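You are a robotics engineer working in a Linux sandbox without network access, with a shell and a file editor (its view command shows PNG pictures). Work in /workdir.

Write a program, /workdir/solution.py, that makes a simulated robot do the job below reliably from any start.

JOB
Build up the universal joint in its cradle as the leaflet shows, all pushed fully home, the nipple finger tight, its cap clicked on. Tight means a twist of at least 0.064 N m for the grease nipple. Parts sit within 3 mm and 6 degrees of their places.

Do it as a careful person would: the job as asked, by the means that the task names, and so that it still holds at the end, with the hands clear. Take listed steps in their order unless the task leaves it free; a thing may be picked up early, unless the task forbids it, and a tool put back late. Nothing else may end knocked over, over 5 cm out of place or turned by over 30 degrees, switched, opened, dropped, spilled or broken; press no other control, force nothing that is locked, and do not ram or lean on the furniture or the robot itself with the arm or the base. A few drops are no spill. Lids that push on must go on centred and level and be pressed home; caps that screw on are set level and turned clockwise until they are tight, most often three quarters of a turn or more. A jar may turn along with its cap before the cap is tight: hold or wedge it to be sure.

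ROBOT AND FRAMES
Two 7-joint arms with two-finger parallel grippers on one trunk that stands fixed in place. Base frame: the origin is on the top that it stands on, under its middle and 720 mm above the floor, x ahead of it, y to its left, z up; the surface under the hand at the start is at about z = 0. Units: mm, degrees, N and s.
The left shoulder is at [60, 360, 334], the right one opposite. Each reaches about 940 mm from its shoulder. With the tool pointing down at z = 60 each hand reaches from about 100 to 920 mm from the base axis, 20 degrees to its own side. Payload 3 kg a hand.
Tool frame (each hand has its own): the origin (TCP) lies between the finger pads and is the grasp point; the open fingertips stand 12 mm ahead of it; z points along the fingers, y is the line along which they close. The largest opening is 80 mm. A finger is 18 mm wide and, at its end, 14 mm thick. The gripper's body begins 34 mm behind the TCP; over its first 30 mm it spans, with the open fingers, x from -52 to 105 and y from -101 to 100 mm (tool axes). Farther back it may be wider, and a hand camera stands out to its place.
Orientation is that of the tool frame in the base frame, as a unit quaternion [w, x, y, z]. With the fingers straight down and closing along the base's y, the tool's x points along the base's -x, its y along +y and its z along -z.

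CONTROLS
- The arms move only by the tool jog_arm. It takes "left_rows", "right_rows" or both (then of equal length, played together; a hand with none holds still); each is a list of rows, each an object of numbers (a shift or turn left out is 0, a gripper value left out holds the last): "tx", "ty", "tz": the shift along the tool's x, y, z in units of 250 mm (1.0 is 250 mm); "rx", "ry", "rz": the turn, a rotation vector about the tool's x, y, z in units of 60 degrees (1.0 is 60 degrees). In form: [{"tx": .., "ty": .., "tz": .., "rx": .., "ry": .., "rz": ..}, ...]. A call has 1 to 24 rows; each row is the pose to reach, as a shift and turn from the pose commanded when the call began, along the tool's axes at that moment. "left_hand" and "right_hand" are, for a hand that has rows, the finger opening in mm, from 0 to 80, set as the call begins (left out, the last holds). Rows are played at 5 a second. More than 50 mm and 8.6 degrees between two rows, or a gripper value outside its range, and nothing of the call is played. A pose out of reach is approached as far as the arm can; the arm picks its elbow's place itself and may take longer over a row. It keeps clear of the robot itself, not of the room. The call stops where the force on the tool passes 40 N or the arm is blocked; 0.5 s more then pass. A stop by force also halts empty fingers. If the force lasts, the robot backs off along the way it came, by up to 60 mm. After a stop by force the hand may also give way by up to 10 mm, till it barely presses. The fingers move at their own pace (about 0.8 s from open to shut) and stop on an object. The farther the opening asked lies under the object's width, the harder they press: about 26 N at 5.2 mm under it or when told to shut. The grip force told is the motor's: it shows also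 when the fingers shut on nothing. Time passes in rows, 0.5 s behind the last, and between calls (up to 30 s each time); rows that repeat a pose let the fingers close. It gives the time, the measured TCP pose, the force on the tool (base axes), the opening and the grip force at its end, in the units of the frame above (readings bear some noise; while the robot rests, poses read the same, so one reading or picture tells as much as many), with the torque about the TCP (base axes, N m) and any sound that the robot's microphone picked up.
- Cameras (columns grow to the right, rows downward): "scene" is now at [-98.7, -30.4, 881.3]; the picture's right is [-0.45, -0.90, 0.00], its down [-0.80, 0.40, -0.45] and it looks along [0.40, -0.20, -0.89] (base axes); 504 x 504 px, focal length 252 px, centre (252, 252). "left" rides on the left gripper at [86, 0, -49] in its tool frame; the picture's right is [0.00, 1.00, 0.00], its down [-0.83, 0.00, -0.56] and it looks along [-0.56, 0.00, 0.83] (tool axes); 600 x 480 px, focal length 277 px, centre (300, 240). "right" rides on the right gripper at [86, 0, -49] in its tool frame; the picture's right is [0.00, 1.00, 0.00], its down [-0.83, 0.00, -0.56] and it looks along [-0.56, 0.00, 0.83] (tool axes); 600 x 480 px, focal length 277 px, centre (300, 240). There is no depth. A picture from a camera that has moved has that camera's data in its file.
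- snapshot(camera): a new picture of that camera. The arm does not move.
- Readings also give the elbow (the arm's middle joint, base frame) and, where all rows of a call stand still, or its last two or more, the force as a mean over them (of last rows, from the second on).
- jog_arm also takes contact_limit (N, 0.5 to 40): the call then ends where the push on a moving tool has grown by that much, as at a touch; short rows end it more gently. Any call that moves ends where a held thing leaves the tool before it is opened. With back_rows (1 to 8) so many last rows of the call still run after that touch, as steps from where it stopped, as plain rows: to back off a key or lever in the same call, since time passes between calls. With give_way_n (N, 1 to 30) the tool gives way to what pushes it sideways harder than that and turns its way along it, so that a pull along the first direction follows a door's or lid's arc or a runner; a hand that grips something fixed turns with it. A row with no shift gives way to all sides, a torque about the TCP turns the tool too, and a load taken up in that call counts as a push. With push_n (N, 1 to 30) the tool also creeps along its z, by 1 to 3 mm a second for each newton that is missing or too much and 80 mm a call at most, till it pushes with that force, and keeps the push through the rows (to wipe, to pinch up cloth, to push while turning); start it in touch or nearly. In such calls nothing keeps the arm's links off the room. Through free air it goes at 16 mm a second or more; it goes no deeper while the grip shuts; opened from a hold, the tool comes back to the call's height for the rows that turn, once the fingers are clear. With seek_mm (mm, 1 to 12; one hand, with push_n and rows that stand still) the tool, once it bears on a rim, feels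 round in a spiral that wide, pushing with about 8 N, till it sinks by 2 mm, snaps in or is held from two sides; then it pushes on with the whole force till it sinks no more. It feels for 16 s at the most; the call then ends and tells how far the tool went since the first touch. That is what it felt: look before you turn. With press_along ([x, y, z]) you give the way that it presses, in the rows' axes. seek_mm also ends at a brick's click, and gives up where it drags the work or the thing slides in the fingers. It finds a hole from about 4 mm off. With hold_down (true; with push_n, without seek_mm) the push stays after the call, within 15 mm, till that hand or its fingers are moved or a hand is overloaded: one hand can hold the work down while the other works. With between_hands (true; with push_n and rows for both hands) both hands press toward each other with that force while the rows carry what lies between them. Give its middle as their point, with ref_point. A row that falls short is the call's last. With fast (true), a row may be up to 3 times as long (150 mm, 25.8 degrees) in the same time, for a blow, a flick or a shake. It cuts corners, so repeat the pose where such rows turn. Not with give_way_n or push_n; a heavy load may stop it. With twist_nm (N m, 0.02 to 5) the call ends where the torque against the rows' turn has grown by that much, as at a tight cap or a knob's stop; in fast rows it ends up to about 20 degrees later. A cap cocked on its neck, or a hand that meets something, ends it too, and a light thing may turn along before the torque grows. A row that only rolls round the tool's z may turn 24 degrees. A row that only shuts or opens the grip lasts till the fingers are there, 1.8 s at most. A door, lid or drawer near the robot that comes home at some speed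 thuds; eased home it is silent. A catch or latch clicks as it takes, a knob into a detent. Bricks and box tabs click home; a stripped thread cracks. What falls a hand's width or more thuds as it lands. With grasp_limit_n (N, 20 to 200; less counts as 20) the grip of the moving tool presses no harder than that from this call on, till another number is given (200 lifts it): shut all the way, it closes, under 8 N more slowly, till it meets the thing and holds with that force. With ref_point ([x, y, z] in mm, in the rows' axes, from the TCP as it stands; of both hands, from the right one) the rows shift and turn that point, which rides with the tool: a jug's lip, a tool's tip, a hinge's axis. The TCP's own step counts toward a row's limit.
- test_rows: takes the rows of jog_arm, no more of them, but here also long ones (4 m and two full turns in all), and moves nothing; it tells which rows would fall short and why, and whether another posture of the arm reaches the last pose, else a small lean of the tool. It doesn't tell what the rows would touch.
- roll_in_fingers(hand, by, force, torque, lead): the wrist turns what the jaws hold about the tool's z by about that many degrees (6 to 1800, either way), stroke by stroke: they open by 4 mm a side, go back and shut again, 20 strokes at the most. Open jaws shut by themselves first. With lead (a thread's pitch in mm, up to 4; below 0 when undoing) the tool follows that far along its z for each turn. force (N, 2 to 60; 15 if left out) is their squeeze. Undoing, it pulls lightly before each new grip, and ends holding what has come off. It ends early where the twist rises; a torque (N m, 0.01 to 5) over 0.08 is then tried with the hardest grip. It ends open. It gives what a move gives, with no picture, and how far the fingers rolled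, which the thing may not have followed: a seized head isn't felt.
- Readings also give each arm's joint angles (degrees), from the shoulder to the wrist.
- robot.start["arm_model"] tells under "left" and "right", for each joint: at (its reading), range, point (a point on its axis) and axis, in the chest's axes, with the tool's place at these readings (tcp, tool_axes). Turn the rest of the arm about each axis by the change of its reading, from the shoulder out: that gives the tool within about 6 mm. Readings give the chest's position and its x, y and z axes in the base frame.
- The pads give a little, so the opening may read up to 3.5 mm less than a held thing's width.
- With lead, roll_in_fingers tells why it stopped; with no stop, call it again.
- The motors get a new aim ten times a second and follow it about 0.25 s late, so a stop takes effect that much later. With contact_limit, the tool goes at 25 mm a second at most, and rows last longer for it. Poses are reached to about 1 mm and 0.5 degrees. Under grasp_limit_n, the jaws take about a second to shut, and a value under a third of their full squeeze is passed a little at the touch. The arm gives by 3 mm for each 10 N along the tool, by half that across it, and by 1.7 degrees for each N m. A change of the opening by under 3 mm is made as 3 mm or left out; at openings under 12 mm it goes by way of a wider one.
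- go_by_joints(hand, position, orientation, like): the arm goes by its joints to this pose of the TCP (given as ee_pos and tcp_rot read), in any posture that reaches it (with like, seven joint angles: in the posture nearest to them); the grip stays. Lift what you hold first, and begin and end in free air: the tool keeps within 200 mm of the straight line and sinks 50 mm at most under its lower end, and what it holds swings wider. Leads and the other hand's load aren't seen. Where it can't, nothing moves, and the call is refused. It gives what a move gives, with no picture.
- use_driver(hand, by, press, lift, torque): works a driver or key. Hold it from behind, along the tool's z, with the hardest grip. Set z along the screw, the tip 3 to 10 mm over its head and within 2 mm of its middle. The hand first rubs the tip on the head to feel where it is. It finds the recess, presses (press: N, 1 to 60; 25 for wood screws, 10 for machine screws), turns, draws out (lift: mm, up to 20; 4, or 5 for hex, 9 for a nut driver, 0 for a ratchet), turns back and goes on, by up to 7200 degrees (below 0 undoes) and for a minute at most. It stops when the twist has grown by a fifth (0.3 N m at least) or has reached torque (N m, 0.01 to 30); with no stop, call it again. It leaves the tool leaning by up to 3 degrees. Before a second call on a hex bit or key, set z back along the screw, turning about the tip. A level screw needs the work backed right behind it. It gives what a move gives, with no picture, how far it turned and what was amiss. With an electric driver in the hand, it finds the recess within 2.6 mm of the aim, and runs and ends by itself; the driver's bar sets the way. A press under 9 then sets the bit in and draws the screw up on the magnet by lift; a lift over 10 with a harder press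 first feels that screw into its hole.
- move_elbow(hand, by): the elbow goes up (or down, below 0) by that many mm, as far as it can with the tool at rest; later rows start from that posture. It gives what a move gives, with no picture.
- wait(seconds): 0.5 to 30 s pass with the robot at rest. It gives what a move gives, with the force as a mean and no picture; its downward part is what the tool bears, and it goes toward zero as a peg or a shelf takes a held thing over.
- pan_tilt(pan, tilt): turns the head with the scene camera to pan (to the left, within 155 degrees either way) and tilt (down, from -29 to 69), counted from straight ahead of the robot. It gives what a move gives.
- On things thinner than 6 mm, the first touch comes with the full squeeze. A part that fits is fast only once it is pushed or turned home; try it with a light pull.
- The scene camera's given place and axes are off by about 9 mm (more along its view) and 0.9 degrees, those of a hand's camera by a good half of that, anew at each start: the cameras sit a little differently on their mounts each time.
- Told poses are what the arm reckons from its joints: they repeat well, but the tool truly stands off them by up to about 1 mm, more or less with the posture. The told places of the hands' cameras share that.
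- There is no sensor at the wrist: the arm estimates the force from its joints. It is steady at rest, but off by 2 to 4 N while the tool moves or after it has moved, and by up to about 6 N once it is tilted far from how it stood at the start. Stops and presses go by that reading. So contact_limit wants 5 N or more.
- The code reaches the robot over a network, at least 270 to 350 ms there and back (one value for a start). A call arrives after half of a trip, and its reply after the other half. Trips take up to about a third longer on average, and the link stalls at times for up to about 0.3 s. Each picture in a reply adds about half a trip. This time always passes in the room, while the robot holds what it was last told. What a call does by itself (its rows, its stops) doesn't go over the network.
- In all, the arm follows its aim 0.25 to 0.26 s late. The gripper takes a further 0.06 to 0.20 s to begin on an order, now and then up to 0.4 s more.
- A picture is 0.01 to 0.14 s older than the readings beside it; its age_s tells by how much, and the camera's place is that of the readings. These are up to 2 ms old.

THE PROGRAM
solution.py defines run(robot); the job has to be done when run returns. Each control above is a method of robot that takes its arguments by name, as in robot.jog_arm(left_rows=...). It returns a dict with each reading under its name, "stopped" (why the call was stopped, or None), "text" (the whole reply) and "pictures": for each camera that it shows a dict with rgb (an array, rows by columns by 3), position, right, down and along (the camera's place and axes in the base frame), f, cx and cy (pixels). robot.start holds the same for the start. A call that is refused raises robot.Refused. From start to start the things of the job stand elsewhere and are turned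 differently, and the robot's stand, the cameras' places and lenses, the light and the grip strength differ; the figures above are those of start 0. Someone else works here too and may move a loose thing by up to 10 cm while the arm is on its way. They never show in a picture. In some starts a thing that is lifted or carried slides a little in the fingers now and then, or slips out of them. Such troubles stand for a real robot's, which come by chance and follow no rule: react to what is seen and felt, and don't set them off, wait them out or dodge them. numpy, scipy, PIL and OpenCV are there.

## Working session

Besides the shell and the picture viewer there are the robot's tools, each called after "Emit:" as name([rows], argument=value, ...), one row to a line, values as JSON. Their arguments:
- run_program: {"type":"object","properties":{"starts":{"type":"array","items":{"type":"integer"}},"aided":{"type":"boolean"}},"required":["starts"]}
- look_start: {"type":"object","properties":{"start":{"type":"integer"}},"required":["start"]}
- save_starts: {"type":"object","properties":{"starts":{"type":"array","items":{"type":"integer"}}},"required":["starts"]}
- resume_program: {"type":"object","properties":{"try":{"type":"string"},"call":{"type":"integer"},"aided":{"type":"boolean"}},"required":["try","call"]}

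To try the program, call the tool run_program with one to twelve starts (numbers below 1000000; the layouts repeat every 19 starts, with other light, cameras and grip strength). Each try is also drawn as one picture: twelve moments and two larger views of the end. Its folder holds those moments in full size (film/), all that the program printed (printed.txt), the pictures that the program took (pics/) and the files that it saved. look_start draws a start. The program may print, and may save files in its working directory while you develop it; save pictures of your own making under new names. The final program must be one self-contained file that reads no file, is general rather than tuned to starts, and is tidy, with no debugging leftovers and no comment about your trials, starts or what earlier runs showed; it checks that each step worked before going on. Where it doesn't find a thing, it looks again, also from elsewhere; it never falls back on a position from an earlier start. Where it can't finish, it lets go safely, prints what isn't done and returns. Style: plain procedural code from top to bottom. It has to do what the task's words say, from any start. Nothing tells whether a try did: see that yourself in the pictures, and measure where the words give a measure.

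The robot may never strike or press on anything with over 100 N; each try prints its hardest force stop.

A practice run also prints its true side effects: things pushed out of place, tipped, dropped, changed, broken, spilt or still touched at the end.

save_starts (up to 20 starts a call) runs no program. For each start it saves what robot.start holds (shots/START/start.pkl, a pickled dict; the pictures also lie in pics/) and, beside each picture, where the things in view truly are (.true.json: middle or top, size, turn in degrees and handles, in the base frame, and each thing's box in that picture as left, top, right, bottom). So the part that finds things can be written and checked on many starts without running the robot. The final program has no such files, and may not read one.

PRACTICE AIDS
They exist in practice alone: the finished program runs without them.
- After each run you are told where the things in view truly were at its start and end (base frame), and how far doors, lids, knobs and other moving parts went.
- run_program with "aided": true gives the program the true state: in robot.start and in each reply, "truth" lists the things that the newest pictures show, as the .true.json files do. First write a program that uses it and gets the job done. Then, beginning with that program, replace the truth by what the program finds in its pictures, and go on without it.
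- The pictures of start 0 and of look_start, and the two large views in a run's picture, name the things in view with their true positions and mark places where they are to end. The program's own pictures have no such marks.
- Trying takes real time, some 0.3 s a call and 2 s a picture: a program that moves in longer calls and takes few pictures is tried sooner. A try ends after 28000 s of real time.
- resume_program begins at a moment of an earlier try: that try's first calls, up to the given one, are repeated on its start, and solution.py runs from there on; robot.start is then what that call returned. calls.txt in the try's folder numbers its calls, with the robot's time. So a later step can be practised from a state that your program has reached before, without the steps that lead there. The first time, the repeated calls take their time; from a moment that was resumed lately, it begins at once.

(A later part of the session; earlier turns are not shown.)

```bash
cd /workdir; cat src/55_models* src/60_finding* src/65_measuring* src/67_searching*
```

```text
# ---------------------------------------------------------------- what things look like

def rims(*pairs):
    return [(Z * z, Z, 0, radius, 0) for z, radius in pairs]


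def tube(low, high, outer, inner=0):
    return [(Z * (low + high) / 2, Z, (high - low) / 2, outer, inner)]


def ring(half, outer, inner):
    return tube(-half, half, outer, inner) + rims(*itertools.product((-half, half), (outer, inner)))


JOURNAL_TUBES = tube(9.5, 30.5, 15) + tube(30.5, 61.5, 11) + rims((30.5, 15), (30.5, 11), (61.5, 11), (64, 9.2))
CROSS_TUBES = (rims((CROSS_TOP, 18), (CROSS_TOP, 6.6))
               + [piece for axis in JOURNALS for piece in moved(JOURNAL_TUBES, (np.zeros(3), upright(axis)))])
CROSS_BODY = (tube(-15, 15, 19) + tube(-12, 12, 21) + tube(-7, 7, 23.5) + [(*pin, 0) for pin in PINS]
              + [(axis * 62.7, axis, 1.3, 9.2, 0) for axis in JOURNALS])
CRADLE_TUBES = rims((BOARD_TOP + 6, 42))
PART_TUBES = {"dust ring": ring(2.5, 18, 11.3),
              "seal": ring(3, 17.5, 11.3),
              "cup": tube(-12.7, 12.7, 19) + rims((-13.5, 18.2), (-13.5, 14.3), (-12.7, 19), (9, 19), (13.5, 18.2)),
              "nipple": (tube(-12.5, -5, 5.8) + tube(-5, 2.5, 7.3) + tube(3, 12.5, 2.4)
                         + rims((-13, 5.8), (3, 7.15), (3, 4.2), (9.9, 3.4), (13, 2.4))),
              "cap": tube(-7, 4.8, 7) + tube(4.8, 7, 5.6) + rims((-7, 7.1), (4.8, 7.1), (7, 5.6))}

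# Weights of red, green and blue that bring out a colour. The grey of a cup only stands out against the board.
TINTS = {"red": (1.0, -1.5, 0.0), "blue": (-1.0, 0.0, 1.0), "yellow": (-0.35, 1.7, -1.35),
         "warm": (0.5, 0.5, -1.0), "grey": (-0.5, -0.5, 1.0)}
TINT_RANGE = {"yellow": (0.09, 0.205), "red": (-0.02, 0.2), "grey": (-0.115, -0.08)}
COLOUR = {"dust ring": "yellow", "seal": "red", "cup": "grey", "nipple": "yellow", "cap": "yellow"}
COLOURFUL = ("dust ring", "seal", "nipple", "cap")


def tint(view, colour, points):
    """How much of a colour the picture shows at these points."""
    if colour not in view:
        view[colour] = (view["image"] @ np.float32(TINTS[colour]) / (view["image"].sum(axis=-1) + 30))[..., None]
    return sample(view[colour], project(view, points))[..., 0]


def colour_contrast(view, kind, pose, cover=(), shifts=np.zeros((1, 3))):
    """For each shift of a part, by how much (up to 1) it has more of its colour than what lies round it."""
    shares = []
    for points in silhouette(view, moved(PART_TUBES[kind], pose), cover):
        tints = tint(view, COLOUR[kind], points[::len(points) // 80 + 1] + shifts[:, None]) if len(points) else [[0]]
        shares.append(np.interp(tints, TINT_RANGE[COLOUR[kind]], (0, 1)).mean(axis=1))
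    return shares[0] - shares[1]


def is_seen(view, kind, pose, cover, least):
    """Whether a picture shows a part in this pose: by its outline, and by this much of its colour if it has one."""
    share = support(view, moved(PART_TUBES[kind], pose), cover)
    evidence = colour_contrast(view, kind, pose, cover)[0] if kind in COLOURFUL else share
    print(f'      support {share:.2f} contrast {evidence:.2f}')  # DEV
    shown(view, moved(PART_TUBES[kind], pose), cover)  # DEV
    return share > 0.4 and evidence > least


def circle(radius, count):
    return about(Z, np.arange(count) * 360 / count) @ (X * radius)


def tubes_of(parts):
    return [piece for part in parts for piece in moved(PART_TUBES[part["kind"]], pose_of(part))]


def known_tubes(without=()):
    return moved(CROSS_TUBES + CROSS_BODY, STATE["cross"]) + tubes_of(others(parts_on("kit", "cross"), without))


def with_image(view, image, **more):
    more['n'] = view.get('n')  # DEV
    kept = {key: view[key] for key in ("camera", "tool", "focal", "middle", "opening")}
    return {**kept, "image": np.float32(image), **more}


def deglared(view, kind):
    """A copy of a view in which, for a dust ring, glare has the colour of brass."""
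    image = view["image"].copy()
    if kind == "dust ring":
        image[..., 2] *= np.interp(image[..., :2].min(axis=-1), (210, 235), (1, 0.5))
    return with_image(view, image)


def wiped(view, kind, tubes):
    """A copy of a view without these tubes. For a cup, which has no colour to go by, only strong edges count."""
    known = np.zeros(view["image"].shape[:2], np.uint8)
    for centre, axis, half, radius, _ in tubes:
        rim = centre + circle(radius + 1, 12) @ upright(axis).T
        fill_hull(known, view, np.vstack([rim + axis * (half + 1), rim - axis * (half + 1)]), 1)
    image = cv2.inpaint(deglared(view, kind)["image"].astype(np.uint8), known, 3, cv2.INPAINT_TELEA)
    return with_image(view, image, grain=200 if kind == "cup" else 30)


def cross_model():
    """The cross and the parts that are home on it, in its own frame."""
    fitted = [part for part in parts_on("cross") if part["home"]]
    return CROSS_TUBES + moved(tubes_of(fitted), inverse(STATE["cross"]))


def cross_cover():
    """What else may hide the edges of the cross."""
    loose = [part for part in parts_on("cross", *HANDS) if not part["home"]]
    return moved(CROSS_BODY, STATE["cross"]) + tubes_of(loose)


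# ---------------------------------------------------------------- finding the kit

def spot_kit(view):
    """A rough pose of the kit, from the blue foot of its cradle and its row of red seals; None if they do not show."""
    spots = grid((500, 800, 0), 6) + [550, 0, BOARD_THICKNESS - BOARD_TOP]
    foot = spots[:, None] + Z * (BOARD_TOP + 6)
    blue = tint(view, "blue", foot + circle(28, 8)).mean(axis=1) - tint(view, "blue", foot + circle(58, 8)).mean(axis=1)
    best = np.argsort(-blue)[:300]
    turns = about(Z, np.arange(0, 360, 1.5))
    seals = np.array(HOLDERS["seal"]) + Z * 7
    row = np.vstack([seals, (seals[1:] + seals[:-1]) / 2])
    red = tint(view, "red", spots[best, None, None] + row @ turns.transpose(0, 2, 1))
    stripes = np.sort(red[..., :4])[..., 1:].mean(axis=-1) - red[..., 4:].mean(axis=-1)
    score = stripes + np.minimum(blue[best, None], 0.12) * 2
    spot, yaw = np.unravel_index(score.argmax(), score.shape)
    print('spot_kit', spots[best[spot]], yaw * 1.5, blue[best[spot]], stripes[spot, yaw])  # DEV
    if blue[best[spot]] > 0.05 and stripes[spot, yaw] > 0.12:
        return spots[best[spot]], turns[yaw]
    return None


def look_from_above(robot, hands, targets, openings=itertools.repeat(None)):
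    """Pictures of (point, distance) targets, all taken with the tool turned the same, handy way."""
    options = []
    for hand, yaw, pitch, lean in itertools.product(hands, range(0, 360, 30), (10, 34, 52), (-25, 0, 25)):
        axes = about(Z, yaw) @ DOWN @ about(X, lean) @ about(Y, pitch)
        eye, sight = compose((np.zeros(3), axes), STATE["mount"][hand])
        stroke = [(point - sight @ [0, -0.08 * distance, distance] - eye, axes) for point, distance in targets]
        bonus = angle_between(axes[:, 2], -Z) / 150 - angle_between(sight[:, 2], -Z) / 120
        if ground_gap(balls_of(tool_frames(stroke), [np.vstack([HAND_BALLS, finger_balls(80)])])).min() > 15:
            options += [(merit + bonus, *rest) for merit, *rest in ranked(hand, [stroke[:1] + stroke], [80])]
    hand, stroke = begin_best(robot, options)
    views = []
    for pose, opening in zip(stroke[1:] if hand else [], openings):
        if pose is not stroke[0] or opening is not None:
            move(robot, hand, (pose, 25), (pose, 25), (pose, 25), opening=opening)
        views.append(take_view(robot, hand))
    return views


def fit_mount(views, cross_views, reaches):
    """Corrects where a camera sits on its hand, from its pictures of the fingers and of the cross."""
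    hand, cross = views[0]["camera"], STATE["cross"]
    shift, axes = compose(inverse(NOMINAL_MOUNT), STATE["mount"][hand])
    change = np.r_[shift, turn_vector(axes), np.zeros(6)]
    spread = np.array([6, 6, 6, 0.4, 0.4, 0.4, 9, 9, 5, 0.1, 0.1, 5])

    def adopt(trial):
        STATE["mount"][hand], STATE["cross"] = nudged(NOMINAL_MOUNT, trial[:6]), nudged(cross, trial[6:])

    for reach in reaches:
        fingers = [(view, finger_outline(view)[0], find_edges(view, *finger_outline(view), reach)) for view in views]
        crosses = []
        for view in cross_views:
            view.pop("clear", None)
            points, tangents = outline(view, moved(CROSS_TUBES, STATE["cross"]), cross_cover())
            crosses.append((view, place(inverse(STATE["cross"]), points), find_edges(view, points, tangents, reach)))

        def residuals(trial):
            adopt(trial)
            errors = [misfit(view, points, edges) for view, points, edges in fingers]
            errors += [misfit(view, place(STATE["cross"], local), edges) for view, local, edges in crosses]
            return np.r_[softened(np.concatenate(errors), reach / 4), trial / spread]

        change = least_squares(residuals, change, max_nfev=8).x
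        adopt(change)
    print('   mount', hand, change.round(2))  # DEV


def search_cross(view, span):
    """Looks for the cross up to this far from where it was thought to be."""
    turned = [spun(STATE["cross"], yaw) for yaw in sorted(range(-span // 4, span // 4 + 1, 3), key=abs)]
    STATE["cross"] = search_pose([view], cross_model() + CRADLE_TUBES, turned, grid((span, span, 0), 3), blur=2.0)[0]


def calibrate(robot, hand):
    """Measures the camera's place on the hand, and the pose of the cross. Gives an overview, or None if it fails."""
    centre, own_side = STATE["cross"][0], -Y @ MIRROR[hand]
    targets = [(centre + own_side * 70, 350), (centre, 250), (centre + X * 45, 200), (centre - own_side * 35, 185)]
    views = look_from_above(robot, [hand], targets, (80, 55, 20, 70))
    if not views:
        return None
    STATE["mount"][hand] = NOMINAL_MOUNT
    shifts, scores = grid((15, 15, 15), 1.5), 0
    for view in views:
        points, tangents = finger_outline(view)
        scores = scores + edge_scores(view, points - (shifts @ view["tool"][1].T)[:, None], tangents, 1.5)
    STATE["mount"][hand] = shifted(NOMINAL_MOUNT, shifts[scores.argmax()])
    fit_mount(views, [], (5, 3))
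    search_cross(views[1], 60)
    fit_mount(views, views, (6, 4, 2.5, 1.5))
    # Each arm is a little off in its own way, so the kit is put halfway between what the two have measured.
    STATE["kit"] = (STATE["cross"][0] + (STATE["cross"][0] if hand == "right" else centre)) / 2, STATE["cross"][1]
    supports = [support(view, moved(CROSS_TUBES, STATE["cross"]), cross_cover()) for view in views]
    print('   calibrated', hand, STATE["cross"][0].round(2), turn_vector(STATE["cross"][1]).round(2), np.round(supports, 2))  # DEV
    return views[0] if min(supports) > 0.4 else None


def find_kit(robot):
    """Finds the kit with the head's camera and measures it with those of both hands. Gives their overviews."""
    for pan in (None, 0, -35, 35, -15):
        if pan is None:
            view = view_of("scene", robot.start["pictures"]["scene"])
        else:
            STATE["readings"] = robot.pan_tilt(pan=pan, tilt=60)
            view = take_view(robot, "scene")
        STATE["kit"] = STATE["cross"] = spot_kit(view)
        if STATE["kit"] is not None:
            overviews = list(itertools.takewhile(bool, (calibrate(robot, hand) for hand in HANDS[::-1])))
            if len(overviews) == len(HANDS):
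                return overviews
    return []



# ---------------------------------------------------------------- measuring close up

def measure_cross(view):
    """Corrects the pose of the cross, and of the kit with it. Tells whether the cross was seen."""
    tubes, cover, before = cross_model(), cross_cover(), STATE["cross"]
    level = np.r_[before[0][:2], STATE["kit"][0][2]], about(Z, turn_vector(before[1])[2])
    pose = search_pose([view], tubes, [level], grid((5, 5, 1), 1), cover)[0]
    pose = fit_pose([view], tubes, pose, np.array([3, 3, 0.5, 0.1, 0.1, 2]), cover, (4, 2.5, 2, 1.5))
    share = support(view, moved(tubes, pose), cover)
    print(f'   cross v{view.get("n")}', pose[0].round(2), turn_vector(pose[1]).round(2), round(share, 2))  # DEV
    shown(view, moved(tubes, pose), cover)  # DEV
    if share > 0.4:
        STATE["kit"], STATE["cross"] = shifted(STATE["kit"], (pose[0] - before[0]) * [1, 1, 0]), pose
    return share > 0.4


def measure_kit(views):
    """Corrects how the board is turned, from the parts that wait in their holders."""
    waiting = moved(tubes_of(parts_on("kit")), inverse(STATE["kit"]))
    turned = [spun(STATE["kit"], yaw) for yaw in sorted(np.arange(-6, 6.1, 0.5), key=abs)]
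    pose = search_pose(views[:1], waiting + CRADLE_TUBES, turned, grid((2, 2, 0), 1), reluctance=0.002)[0]
    STATE["kit"] = fit_pose(views, waiting + CRADLE_TUBES, pose, np.array([1, 1, 0.01, 0.01, 0.01, 0.5]), (), (2.5, 1.5))
    print('   kit', STATE["kit"][0].round(2), turn_vector(STATE["kit"][1]).round(2), [round(support(view, moved(waiting, STATE["kit"])), 2) for view in views if waiting])  # DEV
    shown(views[0], moved(waiting + CRADLE_TUBES, STATE["kit"]))  # DEV


def measure_resting(view, part):
    """Corrects the pose of a part that waits to be picked up. Tells whether it is there, as far as can be seen."""
    tubes, before = PART_TUBES[part["kind"]], pose_of(part)
    cover = holder_tubes() + ([] if over_cross(before[0]) else known_tubes([part]))
    if len(outline(view, moved(tubes, before), cover)[0]) < 0.3 * len(outline(view, moved(tubes, before))[0]):
        return True
    view = deglared(view, part["kind"])
    pose = search_pose([view], tubes, [before], grid((10, 10, 0), 0.8), cover, reluctance=0.01, kind=part["kind"])[0]
    model = moved(tubes, (np.zeros(3), pose[1]))
    centre, axes = fit_pose([view], model, (pose[0], np.eye(3)), np.array([2, 2, 0.3, 1, 1, 2]), cover, (2.5, 1.5))
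    pose = centre, axes @ pose[1]
    print(f'   resting v{view.get("n")}', part["kind"], pose[0].round(2), (pose[0] - before[0]).round(2), pose[1][:, 2].round(2), end='')  # DEV
    seen = is_seen(view, part["kind"], pose, cover, 0.4)
    if seen:
        note_pose(part, "kit", pose)
    return seen


def holder_tubes():
    return [(*cylinder, 0) for cylinder in holder_cylinders()]


def measure_held_ring(view, part):
    """A held ring is seen edge-on. Its far end stands out; its near end is only used once it is known to have slid."""
    centre, axes = part["pose"]
    model = moved(PART_TUBES[part["kind"]][:1], (np.zeros(3), axes))
    expected = compose(view["tool"], (centre, np.eye(3)))
    near_end = moved([((12, 0, -6), Y, 9, 13, 0)], view["tool"])
    shifts, shares = grid((8, 0, 9), 0.5), []
    for likely in (length(shifts) == 0, abs(shifts[:, 0]) < 1.2 + 0.35 * shifts[:, 2], length(shifts) < 9):
        pose = search_pose([view], model, [expected], shifts[likely] @ view["tool"][1].T, reluctance=0.01)[0]
        pose = fit_pose([view], model, pose, np.array([0.5, 0.01, 0.5, 0.01, 0.01, 0.01]), near_end, (2.5, 1.5))
        end = outline(view, moved(model, pose), near_end)[0]
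        inside, outside = (tint(view, "warm", end + (pose[0] - end) * by) for by in (0.05, -0.05))
        shares.append(support(view, moved(model, pose), near_end))
        print(f'   held v{view.get("n")}', part["kind"], likely.sum(), compose(inverse(expected), pose)[0].round(2), round(shares[-1], 2), np.round([inside.mean(), outside.mean()], 2))  # DEV
        if shares[-1] > 0.6 and np.median(inside - outside) > 0.04:
            shown(view, moved(model, pose))  # DEV
            part["pose"] = place(inverse(view["tool"]), pose[0]), axes
            return True
    return shares[0] > 0.35


def measure_held(view, part, cover=()):
    """Corrects the pose of a part in the fingers, where it may have slid or swung. Tells whether it was seen."""
    if is_pinch(inverse(part["pose"])):
        return measure_held_ring(view, part)
    centre, axes = part["pose"]
    model = moved(PART_TUBES[part["kind"]], (np.zeros(3), axes))
    expected = compose(view["tool"], (centre, np.eye(3)))
    tilted = [(expected[0], expected[1] @ about(Y, tilt)) for tilt in sorted(range(-20, 21, 5), key=abs)]
    pose = search_pose([view], model, tilted, grid((8, 0, 8), 0.7) @ view["tool"][1].T, cover, reluctance=0.02)[0]
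    slid = length(pose[0] - expected[0]) > 2.5 or length(turn_vector(pose[1] @ expected[1].T)) > 6
    spread = np.array([1.5, 0.2, 1.5 if slid else 0.5, 0.5, 3 if slid else 1, 0.5])
    pose = fit_pose([view], model, pose, spread, cover, (2.5, 1.5), pose if slid else expected)
    share = support(view, moved(model, pose), cover)
    print(f'   held v{view.get("n")}', part["kind"], compose(inverse(expected), pose)[0].round(2), turn_vector(expected[1].T @ pose[1]).round(1), 'SLID' if slid else '', round(share, 2))  # DEV
    shown(view, moved(model, pose), cover)  # DEV
    if share > 0.35:
        part["pose"] = compose(inverse(view["tool"]), (pose[0], pose[1] @ axes))
    return share > 0.35


def seat(axis, distance):
    """The pose of a part that sits this far out along an axis of the cross."""
    return compose(STATE["cross"], (axis * distance, upright(axis)))


def distance_out(pose, axis):
    return place(inverse(STATE["cross"]), pose[0]) @ axis


def shows_bare_nipple(view, cap_pose):
    """Whether the nipple, which is much like the cap in colour and size, matches a picture better than the cap."""
    tubes, cover = PART_TUBES["nipple"], moved(CROSS_TUBES + CROSS_BODY, STATE["cross"])
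    pose = fit_pose([view], tubes, seat(Z, HOME["nipple"]), np.array([0.3, 0.3, 1, 1, 1, 0.1]), cover, (2.5, 1.5))
    return support(view, moved(tubes, pose), cover) > support(view, moved(PART_TUBES["cap"], cap_pose), cover)


def measure_seated(view, part, low, high, doubt=0.0):
    """Corrects how far out on its seat a part sits, between these bounds. Tells whether it was seen there."""
    kind, tubes, axis = part["kind"], PART_TUBES[part["kind"]], part["seat"]
    cover = moved(CROSS_TUBES + CROSS_BODY, STATE["cross"]) + tubes_of(others(parts_on("cross"), [part]))
    middle = seat(axis, (low + high) / 2)
    pose = search_pose([view], tubes, [middle], grid((0, 0, (high - low) / 2), 0.5) @ middle[1].T, cover, kind=kind)[0]
    pose = fit_pose([view], tubes, pose, np.array([0.2, 0.2, 2, 1, 1, 0.1]), cover, (2.5, 1.5))
    print(f'   seated v{view.get("n")}', part["kind"], axis, round(distance_out(pose, axis), 2), 'tilt', round(angle_between(pose[1][:, 2], middle[1][:, 2]), 1), end='')  # DEV
    seen = (is_seen(view, kind, pose, cover, doubt + (0.15 if kind in COLOURFUL else 0.62))
            and not (kind == "cap" and shows_bare_nipple(view, pose)))
    if seen:
        note_pose(part, "cross", seat(axis, distance_out(pose, axis)))
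    return seen

# ---------------------------------------------------------------- searching for loose parts

# The angles from the upright at which the axis of a loose part may stand; rings may lean on something.
PITCHES = {"dust ring": range(0, 91, 15), "seal": range(0, 91, 15), "cup": (0, 20, 70, 90, 110, 160, 180),
           "nipple": (0, 45, 75, 90, 105, 135), "cap": (0, 90, 180)}
MOUTH = {"cup": 14.3, "cap": 3.5}


def spot(view, kind, margin):
    """Where a picture may show a loose part, on the board or within a margin of it, as (score, pose)."""
    bare = wiped(view, kind, known_tubes())
    tiles = on_ground(place(STATE["kit"], grid((420, 480, 0), 30) + X * 20))
    visible = in_sight(bare, project(bare, tiles[:, None] + circle(30, 8) + Z * 15)).all(axis=1)
    tiles = tiles[visible & (off_board(tiles) <= margin) & (clutter_height(tiles, 0, 0) == 0) & ~over_cross(tiles)]
    if kind in COLOURFUL and len(tiles):
        tints = np.sort(tint(bare, COLOUR[kind], tiles[:, None] + grid((15, 15, 0), 2.5) + Z * 8))
        tiles = tiles[np.argsort(np.maximum(np.median(tints, axis=1), np.median(tints)) - tints[:, -8])[:10]]
    pitches, found = [pitch for pitch in PITCHES[kind] if pitch % 30 == 0], []
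    for tile in tiles:
        poses = resting_poses(kind, tile, pitches, 20)
        pose, score = search_pose([bare], PART_TUBES[kind], poses, grid((18, 18, 0), 2), kind=kind)
        found.append((score + colour_contrast(bare, kind, pose)[0] - (0.6 if kind in COLOURFUL else 0.4), pose))
    spot.last = sorted(found, key=lambda spotted: -spotted[0])  # DEV
    return found


def mouth_shows(view, kind, pose):
    """Over zero if the end of a cup or cap that faces the camera is open or closed as its pose has it, else under."""
    facing = unit(camera_of(view)[0] - pose[0]) @ pose[1][:, 2]
    mouth = moved(rims((np.sign(facing) * HALF[kind], MOUTH[kind])), pose)
    return facing * (0.33 - support(view, mouth)) if len(outline(view, mouth, known_tubes())[0]) > 8 else 0


def settled(views, kind, pose, cover):
    """A rough pose of a loose part, made exact. One that is nearly at rest on the ground is taken to be so."""
    tubes, spread = PART_TUBES[kind], np.array([3, 3, 3, 8, 8, 0.01])
    pose = fit_pose(views, tubes, pose, spread, cover, (4, 2.5, 2, 1.5))
    if kind in MOUTH and sum(mouth_shows(view, kind, pose) for view in views) < 0:
        pose = fit_pose(views, tubes, (pose[0], pose[1] @ about(X, 180)), spread, cover, (2, 1.5))
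    rests = resting_poses(kind, on_ground(pose[0]), (0, 90, 180), 1)
    rest = min(rests, key=lambda rest: angle_between(rest[1][:, 2], pose[1][:, 2]))
    near = angle_between(rest[1][:, 2], pose[1][:, 2]) < 5 and -5 < pose[0][2] - rest[0][2] < 2.5
    return pose, rest if near else (pose[0], upright(pose[1][:, 2]))


def measure_loose(views, kind, guess):
    """How surely (up to 1) close pictures show a loose part near a point, and its pose."""
    tubes, known = PART_TUBES[kind], [] if over_cross(guess) else known_tubes()
    bare, views = [wiped(view, kind, known) for view in views], [deglared(view, kind) for view in views]
    cover, sightings = known + holder_tubes(), []
    rough = [search_pose(bare, tubes, resting_poses(kind, on_ground(guess), [pitch], 15),
                         grid((18, 18, 4), (3, 3, 4)) + Z * 4, blur=2.0, kind=kind) for pitch in PITCHES[kind]]
    for pose, _ in sorted(rough, key=lambda found: -found[1])[:3]:
        tilted = [(pose[0], pose[1] @ turn(tilt)) for tilt in grid((10, 10, 0), 5)]
        pose, rest = settled(views, kind, search_pose(bare, tubes, tilted, grid((3, 3, 4), 1), kind=kind)[0], cover)
        shares = [support(view, moved(tubes, pose), cover) for view in views]
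        colours = [colour_contrast(view, kind, pose, cover)[0] if kind in COLOURFUL else min(shares) for view in views]
        sightings.append(((np.mean(shares) + np.median(colours)) / 2, rest, shares, colours))  # DEV
        continue  # DEV
        sightings.append(((np.mean(shares) + np.median(colours)) / 2, rest))
    q, pose, shares, colours = max(sightings, key=lambda sighting: sighting[0])  # DEV
    print('   loose', kind, round(q, 2), [round(float(s[0]), 2) for s in sightings], pose[0].round(1), pose[1][:, 2].round(2), np.round(shares, 2), np.round(colours, 2))  # DEV
    for view in views: shown(view, moved(tubes, pose), cover)  # DEV
    return q, pose  # DEV
    return max(sightings, key=lambda sighting: sighting[0])


def find_cross_again(robot, hands):
    """Looks for the cross from higher up, in case the kit has been moved. Gives the picture, or None."""
    before = STATE["cross"]
    for view in look_from_above(robot, hands, [(before[0], 300)]):
        search_cross(view, 120)
        STATE["cross"] = fit_pose([view], cross_model(), STATE["cross"], np.array([5, 5, 0.3, 0.1, 0.1, 4]), cross_cover())
        if support(view, moved(cross_model(), STATE["cross"]), cross_cover()) > 0.4:
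            STATE["kit"] = compose(STATE["cross"], compose(inverse(before), STATE["kit"]))
            measure_kit([view])
            return view
        STATE["cross"] = before
    return None


def examine(robot, kind, guess):
    """Looks closely, from three sides, at something that may be a lost part. Tells how surely it is, and its pose."""
    outward = unit((guess - STATE["cross"][0]) * [1, 1, 0] + X)
    targets = [(guess + outward * out + np.cross(Z, outward) * side, 190) for out, side in ((0, -70), (80, 0), (0, 70))]
    # A cup or cap does not stay on top of the cross, where the hub and the nipple look much like them.
    views = [] if over_cross(guess) and kind in MOUTH else look_from_above(robot, HANDS, targets, [80] * 3)
    print('   examined', guess.round(), [view['n'] for view in views], None, near(robot.snapshot(camera=views[0]['camera']), guess, 40) if views and 'truth' in robot.start else '')  # DEV
    return measure_loose(views, kind, guess) if views else (0, None)


def guesses_for(robot, part):
    """The points at which a lost part may lie: where it was last known, then on the board, then round it."""
    kind, guesses = part["kind"], [on_ground(pose_of(part)[0]) + Z * 10]
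    yield guesses[0]
    board = [part["pose"][0][:2], (20, 0), (20, 170), (20, -170)]
    surroundings = itertools.product((-130, 170), (-200, 0, 200))
    for lookouts, margin in ((board, 20), (surroundings, 300)):
        spotted = [(0.5, seat(Z, CROSS_TOP))]
        for x, y in lookouts:
            for view in look_from_above(robot, HANDS, [(place(STATE["kit"], (x, y, BOARD_TOP)), 290)], [80]):
                spotted += spot(view, kind, margin)
                print(f'   spotted v{view["n"]}', [(round(float(score), 2), pose[0].round().tolist()) for score, pose in spotted[:0] + spot.last[:4]])  # DEV
        most = len(guesses) + 6
        for score, (guess, _) in sorted(spotted, key=lambda found: -found[0]):
            if score > 0.1 and len(guesses) < most and all(length(guess - earlier) > 14 for earlier in guesses):
                guesses.append(guess)
                yield guess


def search_part(robot, part):
    """Looks for a lost part, first on its seat if it was near that. Tells whether it was found."""
    find_cross_again(robot, HANDS)
    kind, best = part["kind"], (0, None)
    if part["seat"] is not None and length(pose_of(part)[0] - seat(part["seat"], ENGAGED[kind])[0]) < 40:
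        for view in look_from_above(robot, HANDS, [(STATE["cross"][0], 190)], [80]):
            if measure_cross(view) and measure_seated(view, part, HOME[kind] - 1.5, ENGAGED[kind] + 5, 0.1):
                return True
    for guess in guesses_for(robot, part):
        found = examine(robot, kind, guess)
        if 0.45 < found[0] < (0.75 if length((found[1][0] - guess)[:2]) > 10 else 0.62):
            found = examine(robot, kind, found[1][0])
        best = max(best, found, key=lambda sighting: sighting[0])
        if best[0] > 0.62:
            break
    if best[0] > 0.56:
        note_pose(part, "kit", best[1])
    return best[0] > 0.56
```

```bash
cd /workdir; cat src/70_grips*
```

```text
# ---------------------------------------------------------------- ways to hold and to push a part
# A grip is a tool pose in the frame of the part.

SIDE_ON = np.column_stack([Z, Y, -X])
PUSH_OPENING = {"dust ring": 26.0, "seal": 26.0, "cup": 20.0, "cap": 0.0}

# How far from the middle of the cross a part is still clear of its seat, from where on it stays when let go,
# and how far in the hand takes it.
CLEAR = {"dust ring": 71.0, "seal": 71.0, "cup": 82.0, "nipple": 35.0, "cap": 47.0}
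ENGAGED = {"dust ring": 58.7, "seal": 58.7, "cup": 66.0, "nipple": 29.0, "cap": 37.0}
TAKEN_TO = {"dust ring": 54.0, "seal": 57.3, "cup": 53.0, "nipple": 25.5, "cap": 28.0}

# The angles from the upright at which a part may be set down outside a holder, the better first.
REST_PITCHES = {"dust ring": [(0, 180)], "seal": [(0, 180)], "cup": [(0,), (90,), (180,)],
                "nipple": [(0,), (90,)], "cap": [(0,), (90,), (180,)]}

FAIR_MERIT = 0.2


def squashes(kind, grip):
    """A seal that is held across goes oval, so it can be carried that way but not fitted."""
    return kind == "seal" and not is_pinch(grip)


def openings(kind, grip):
    """How far the fingers are opened to take a part, to let it go, and while they hold it."""
    width = width_in(kind, grip)
    return width + 12.5, width + (6.5 if is_pinch(grip) else 9.5), width - 11 * squashes(kind, grip)


def both_ways(grips):
    return [spun(grip, angle) for grip in grips for angle in (0, 180)]


def tip_depth(tilt):
    """How far the lowest corner of the fingertips lies under the TCP when the tool leans."""
    return FINGERTIP * np.cos(np.radians(tilt)) + PAD_HALF_WIDTH * abs(np.sin(np.radians(tilt)))


def from_the_end(tip_height, tilts):
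    """Grips from the outer end of a part, with the lowest corner of the fingertips at a height along it."""
    return both_ways((Z * (tip_height + tip_depth(tilt)), about(Y, tilt - 90) @ SIDE_ON) for tilt in tilts)


def grips_for(kind):
    """Rings are pinched by their wall, at one side; cups are held across, nipple and cap from above."""
    if kind in RINGS:
        return [compose(grip, (-X * 21.6, np.eye(3))) for grip in both_ways([spun((X * 7, SIDE_ON), 90)])]
    if kind == "cup":
        return both_ways((X * (tip_depth(tilt) - 9), about(Y, tilt) @ SIDE_ON) for tilt in range(-40, 1, 10))
    if kind == "nipple":
        return from_the_end(-3.5, [0, 15, 30, 45])
    return from_the_end(-5, [0, 15]) + [shifted(grip, X * 6) for grip in from_the_end(-5, [25, 40, 52])]


def stray_grips(part):
    """Grips across a part that lies anyhow, as low as the ground allows, with the tool upright or leaning."""
    centre, axes = pose_of(part)
    raised = over_cross(centre)
    low = centre - Z * min(7, centre[2] - on_ground(centre)[2] - (1.5 if raised else 0.8))
    leans = (0, 25, 35, 43, 50) + (65, 75) * bool(raised)
    grasps = []
    for side, lean in itertools.product((-axes[:, 1], axes[:, 1])[:1 if abs(axes[2, 2]) > 0.98 else 2], leans):
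        ahead = unit(np.cross(side, Z))
        tool = np.column_stack([-ahead, np.cross(Z, ahead), -Z]) @ about(Y, -lean)
        # The lower corner of the fingertips comes under the middle of a ring, and short of it on thicker parts.
        short = 2 * PAD_HALF_WIDTH * np.cos(np.radians(lean)) - 8
        if part["kind"] in RINGS and lean:
            short = min(short, 0)
        grasps.append((low - ahead * short - tool @ (PAD_HALF_WIDTH, 0, FINGERTIP), tool))
    camera_up = [grasp for grasp in both_ways(grasps) if grasp[1][2, 0] > -0.6]
    return [compose(inverse((centre, axes)), grasp) for grasp in camera_up]


def rescue_grips(kind, cover):
    """Grips of all sorts, across a part and along it, that hold a point of it this far inside the edge of the pads."""
    span, wall = min(HALF[kind] - 0.5, WIDTH[kind] / 4), RADIUS[kind] - 3.5 if RADIUS[kind] > 10 else 0
    across = [(axes, np.outer([-span, span], Z)) for axes in about(Y, np.arange(0, 360, 15)) @ SIDE_ON]
    along = [(SIDE_ON @ about(Z, angle), circle(wall, 24)) for angle in (-90, 90)]
    return [[(min(points, key=lambda point: point @ axes @ (side, 0, 1))
              - axes @ (side * (PAD_HALF_WIDTH - cover), 0, FINGERTIP - cover), axes)
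             for axes, points in sort for side in (-1, 0, 1)] for sort in (across, along)]


def pushes_for(kind):
    """Tool poses that touch a part's outer face: astride the journal, or with the fingertips on the cap."""
    if kind == "cap":
        return from_the_end(HALF[kind], [0, 15, 30])
    return both_ways([(X * 3.5 + Z * (HALF[kind] + PAD_HALF_WIDTH), SIDE_ON)])


def from_above(pose, grip, step, lean=56.6):
    """The angles by which a grip may be turned round a part so that the hand leans no more than this."""
    return [angle for angle in np.arange(0, 360, step)
            if angle_between(compose(spun(pose, angle), grip)[1][:, 2], -Z) < lean]


def lifting(grasp, lift):
    """The stroke that comes down to a grasp, lifts what it holds and backs away."""
    free = shifted(grasp, Z * lift)
    return [backed(grasp, 60), grasp, free, backed(free, 55)]


def spins_round(kind, pose, grip):
    """The angles from which a grip can come down on a resting part."""
    step = 60 if kind == "nipple" else 7.5 if kind == "cup" else 15
    return from_above(pose, grip, step, 80 if over_cross(pose[0]) else 56.6)


def pick_strokes(kind, pose, grip):
    """Strokes that come down on a resting part and take it up."""
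    strokes = []
    for angle in spins_round(kind, pose, grip):
        # A hand that leans sideways takes a cup higher up, to keep its lower finger off the frame.
        rise = min(13.5 * abs(np.sin(np.radians(angle))), 3.5) if kind == "cup" and abs(pose[1][2, 2]) < 0.5 else 0
        strokes.append(lifting(compose(spun(pose, angle), shifted(grip, X * rise)), 20))
    return strokes


def seat_strokes(axis, grip, outer, inner):
    """Strokes that come down beside a seat and then go in along it. The hand does not lean in over the cross."""
    strokes = []
    for angle in from_above(seat(axis, 0), grip, 30 if axis[2] else 15) if grip[1][2, 2] < 0.12 else []:
        start, end = (compose(spun(seat(axis, distance), angle), grip) for distance in (outer, inner))
        strokes.append([backed(start, 40), start, end, backed(end, 60)])
    return strokes


def free_rests(part):
    """Groups of poses in which a part may be set down to be gripped anew, the better first.

    A ring that lies on top of the cross leaves room for the steep grip that it takes to stand it in a holder.
    The last groups lie a little over the ground, for grips in which the fingertips stand out beyond the part.
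    """
    kind = part["kind"]
    holders = [compose(STATE["kit"], (centre, axes @ about(X, flip)))
               for centre, axes in holder_poses(kind) for flip in (0, 180)[:1 + (kind != "nipple")]]
    spots = on_ground(place(STATE["kit"], [(0, 0, 0)] if kind in RINGS else FREE_SPOTS))
    groups = [[rest for spot in spots for rest in resting_poses(kind, spot + Z * height, pitches, 90)]
              for height in (0, 7) for pitches in REST_PITCHES[kind]]
    taken = [pose_of(other)[0] for other in others(parts_on("kit"), [part])]
    return [[rest for rest in rests if all(length(rest[0] - centre) > 30 for centre in taken)]
            for rests in [holders] + groups]


def place_options(hand, part, axis, grip):
    """The options to put a part on a seat or, without an axis, to set it down."""
    kind, fingers = part["kind"], openings(part["kind"], grip)[1:]
    if axis is not None:
        return ranked(hand, seat_strokes(axis, grip, CLEAR[kind], max(TAKEN_TO[kind], HOME[kind])), fingers, [part])
    for rank, rests in enumerate(free_rests(part)):
        ends = [shifted(compose(spun(rest, angle), grip), Z * 3) for rest in rests for angle in spins_round(kind, rest, grip)]
        options = ranked(hand, [[backed(end, 60), end] for end in ends], fingers, [part])
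        if options:
            return [(merit - 0.7 * rank, *rest) for merit, *rest in options]
    return []


def ways_to_pick(part, grips):
    """For each hand and grip that can take a part from where it rests or hangs, the options to do so."""
    kind, pose, ways = part["kind"], pose_of(part), {}
    for hand, (number, grip) in itertools.product(HANDS, enumerate(grips)):
        if part["on"] == "cross":
            distance = distance_out(pose, part["seat"])
            strokes = [stroke[::-1] for stroke in seat_strokes(part["seat"], grip, CLEAR[kind], distance)]
        else:
            strokes = pick_strokes(kind, pose, grip)
        options = ranked(hand, strokes, openings(kind, grip)[::2], [part])
        if options:
            ways[hand, number] = options[:10]
    return ways


def ways_to_place(part, axis, grips, holds):
    """For each of these hands and grips, the options to put a part down."""
    return {(hand, number): place_options(hand, part, axis, grips[number])[:10] for hand, number in holds}


def carries(picking, placing):
    """The options to pick a part up, each rated together with the best way to put it down afterwards."""
    return [(max(min(merit, put[0]) + (merit + put[0]) / 5 - effort(posture, put[3]) for put in placing[hold]),
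             hand, stroke, posture)
            for hold in picking if placing[hold] for merit, hand, stroke, posture in picking[hold]]


def best_merit(options):
    return max([option[0] for option in options], default=-2)


def seats_for(part):
    """The goal of a part, then the free journals on which it could change hands or grips, then None for the board."""
    taken = [fitted["seat"] for fitted in parts_on("cross") if fitted["kind"] == part["kind"]]
    free = [axis for axis in JOURNALS if all(axis @ other < 1 for other in taken + [part["goal"]])]
    return [part["goal"]] + ([] if part["goal"][2] else free) + [None]


def onward_merit(part, axis):
    """How well a part that hung on this journal could be taken on to its goal."""
    hung = {**part, "on": "cross", "seat": axis, "pose": (axis * TAKEN_TO[part["kind"]], upright(axis))}
    grips = grips_for(part["kind"])
    picking = ways_to_pick(hung, grips)
    return best_merit(carries(picking, ways_to_place(hung, part["goal"], grips, picking)))


def rescue_options(part):
    """The options to get a part out of a tight spot in any grip that will hold it, the firmer the better."""
    kind, pose, options = part["kind"], pose_of(part), []
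    things = sorted(obstacles([part]), key=lambda thing: length(thing[0] - pose[0]))[:40]
    for cover in (6, 3.5, 2.5):
        for grips in rescue_grips(kind, cover):
            grasps = [compose(spun(pose, angle), grip) for grip in grips for angle in from_above(pose, grip, 15, 76)]
            fingers = np.add(width_in(kind, grips[0]), (0, 6))
            gaps = grasp_gaps(grasps + [shifted(grasp, Z * 12) for grasp in grasps], fingers, things) if grasps else [[]]
            strokes = [lifting(grasp, 12 if lifted > 0 else 4)
                       for grasp, gap, lifted in zip(grasps, gaps[0], gaps[0][len(grasps):]) if gap > 0]
            options += [(merit - (6 - cover) / 8, *rest) for hand in HANDS
                        for merit, *rest in ranked(hand, strokes[::len(strokes) // 100 + 1], fingers, [part], 8)]
        if best_merit(options) > FAIR_MERIT:
            break
    return options


def plan_carry(part):
    """The seat to take a part to, and the options to pick it up for that: straight to its goal if that is fair."""
    hanging, plans = part["on"] == "cross", []
    for grips, drawback in [(grips_for(part["kind"]), 0), (stray_grips(part), 0.2)][:2 - hanging]:
        picking = ways_to_pick(part, grips)
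        seats = seats_for(part)[:None if drawback or hanging else -1]
        for axis in [None] if squashes(part["kind"], grips[0]) else seats:
            options = carries(picking, ways_to_place(part, axis, grips, picking))
            merit, detour = best_merit(options), 0 if axis is part["goal"] else 0.5 if axis is None else 0.15
            if options and detour and axis is not None:
                merit = min(merit, onward_merit(part, axis))
            if merit > FAIR_MERIT - 0.4 * (hanging and not detour):
                return axis, options
            plans.append((merit - drawback - detour if merit > -2 else -9, axis, options))
        if max(plan[0] for plan in plans) > -0.2:
            break
    if not hanging and max(plan[0] for plan in plans) < -0.6:
        options = rescue_options(part)
        plans.append((best_merit(options) - 1.5 if options else -9, None, options))
    return max(plans, key=lambda plan: plan[0])[1:]


def share_out(parts):
    """These parts in the order of the journals that get them, so that the hardest carry is the easiest."""
    grips = grips_for(parts[0]["kind"])
    picking = [ways_to_pick(part, grips) for part in parts]
    placing = [ways_to_place(parts[0], axis, grips, set().union(*picking)) for axis in JOURNALS]
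    table = np.array([[best_merit(carries(picks, puts)) for puts in placing] for picks in picking])
    print('   share', parts[0]["kind"], '\n', table.round(2))  # DEV
    table[:, 0] = np.maximum(table[:, 0], np.minimum(table[:, 1:].max(axis=1), FAIR_MERIT))
    orders = itertools.permutations(range(len(parts)))
    return [parts[k] for k in max(orders, key=lambda order: sorted(table[order, range(len(parts))].round(2)))]
```

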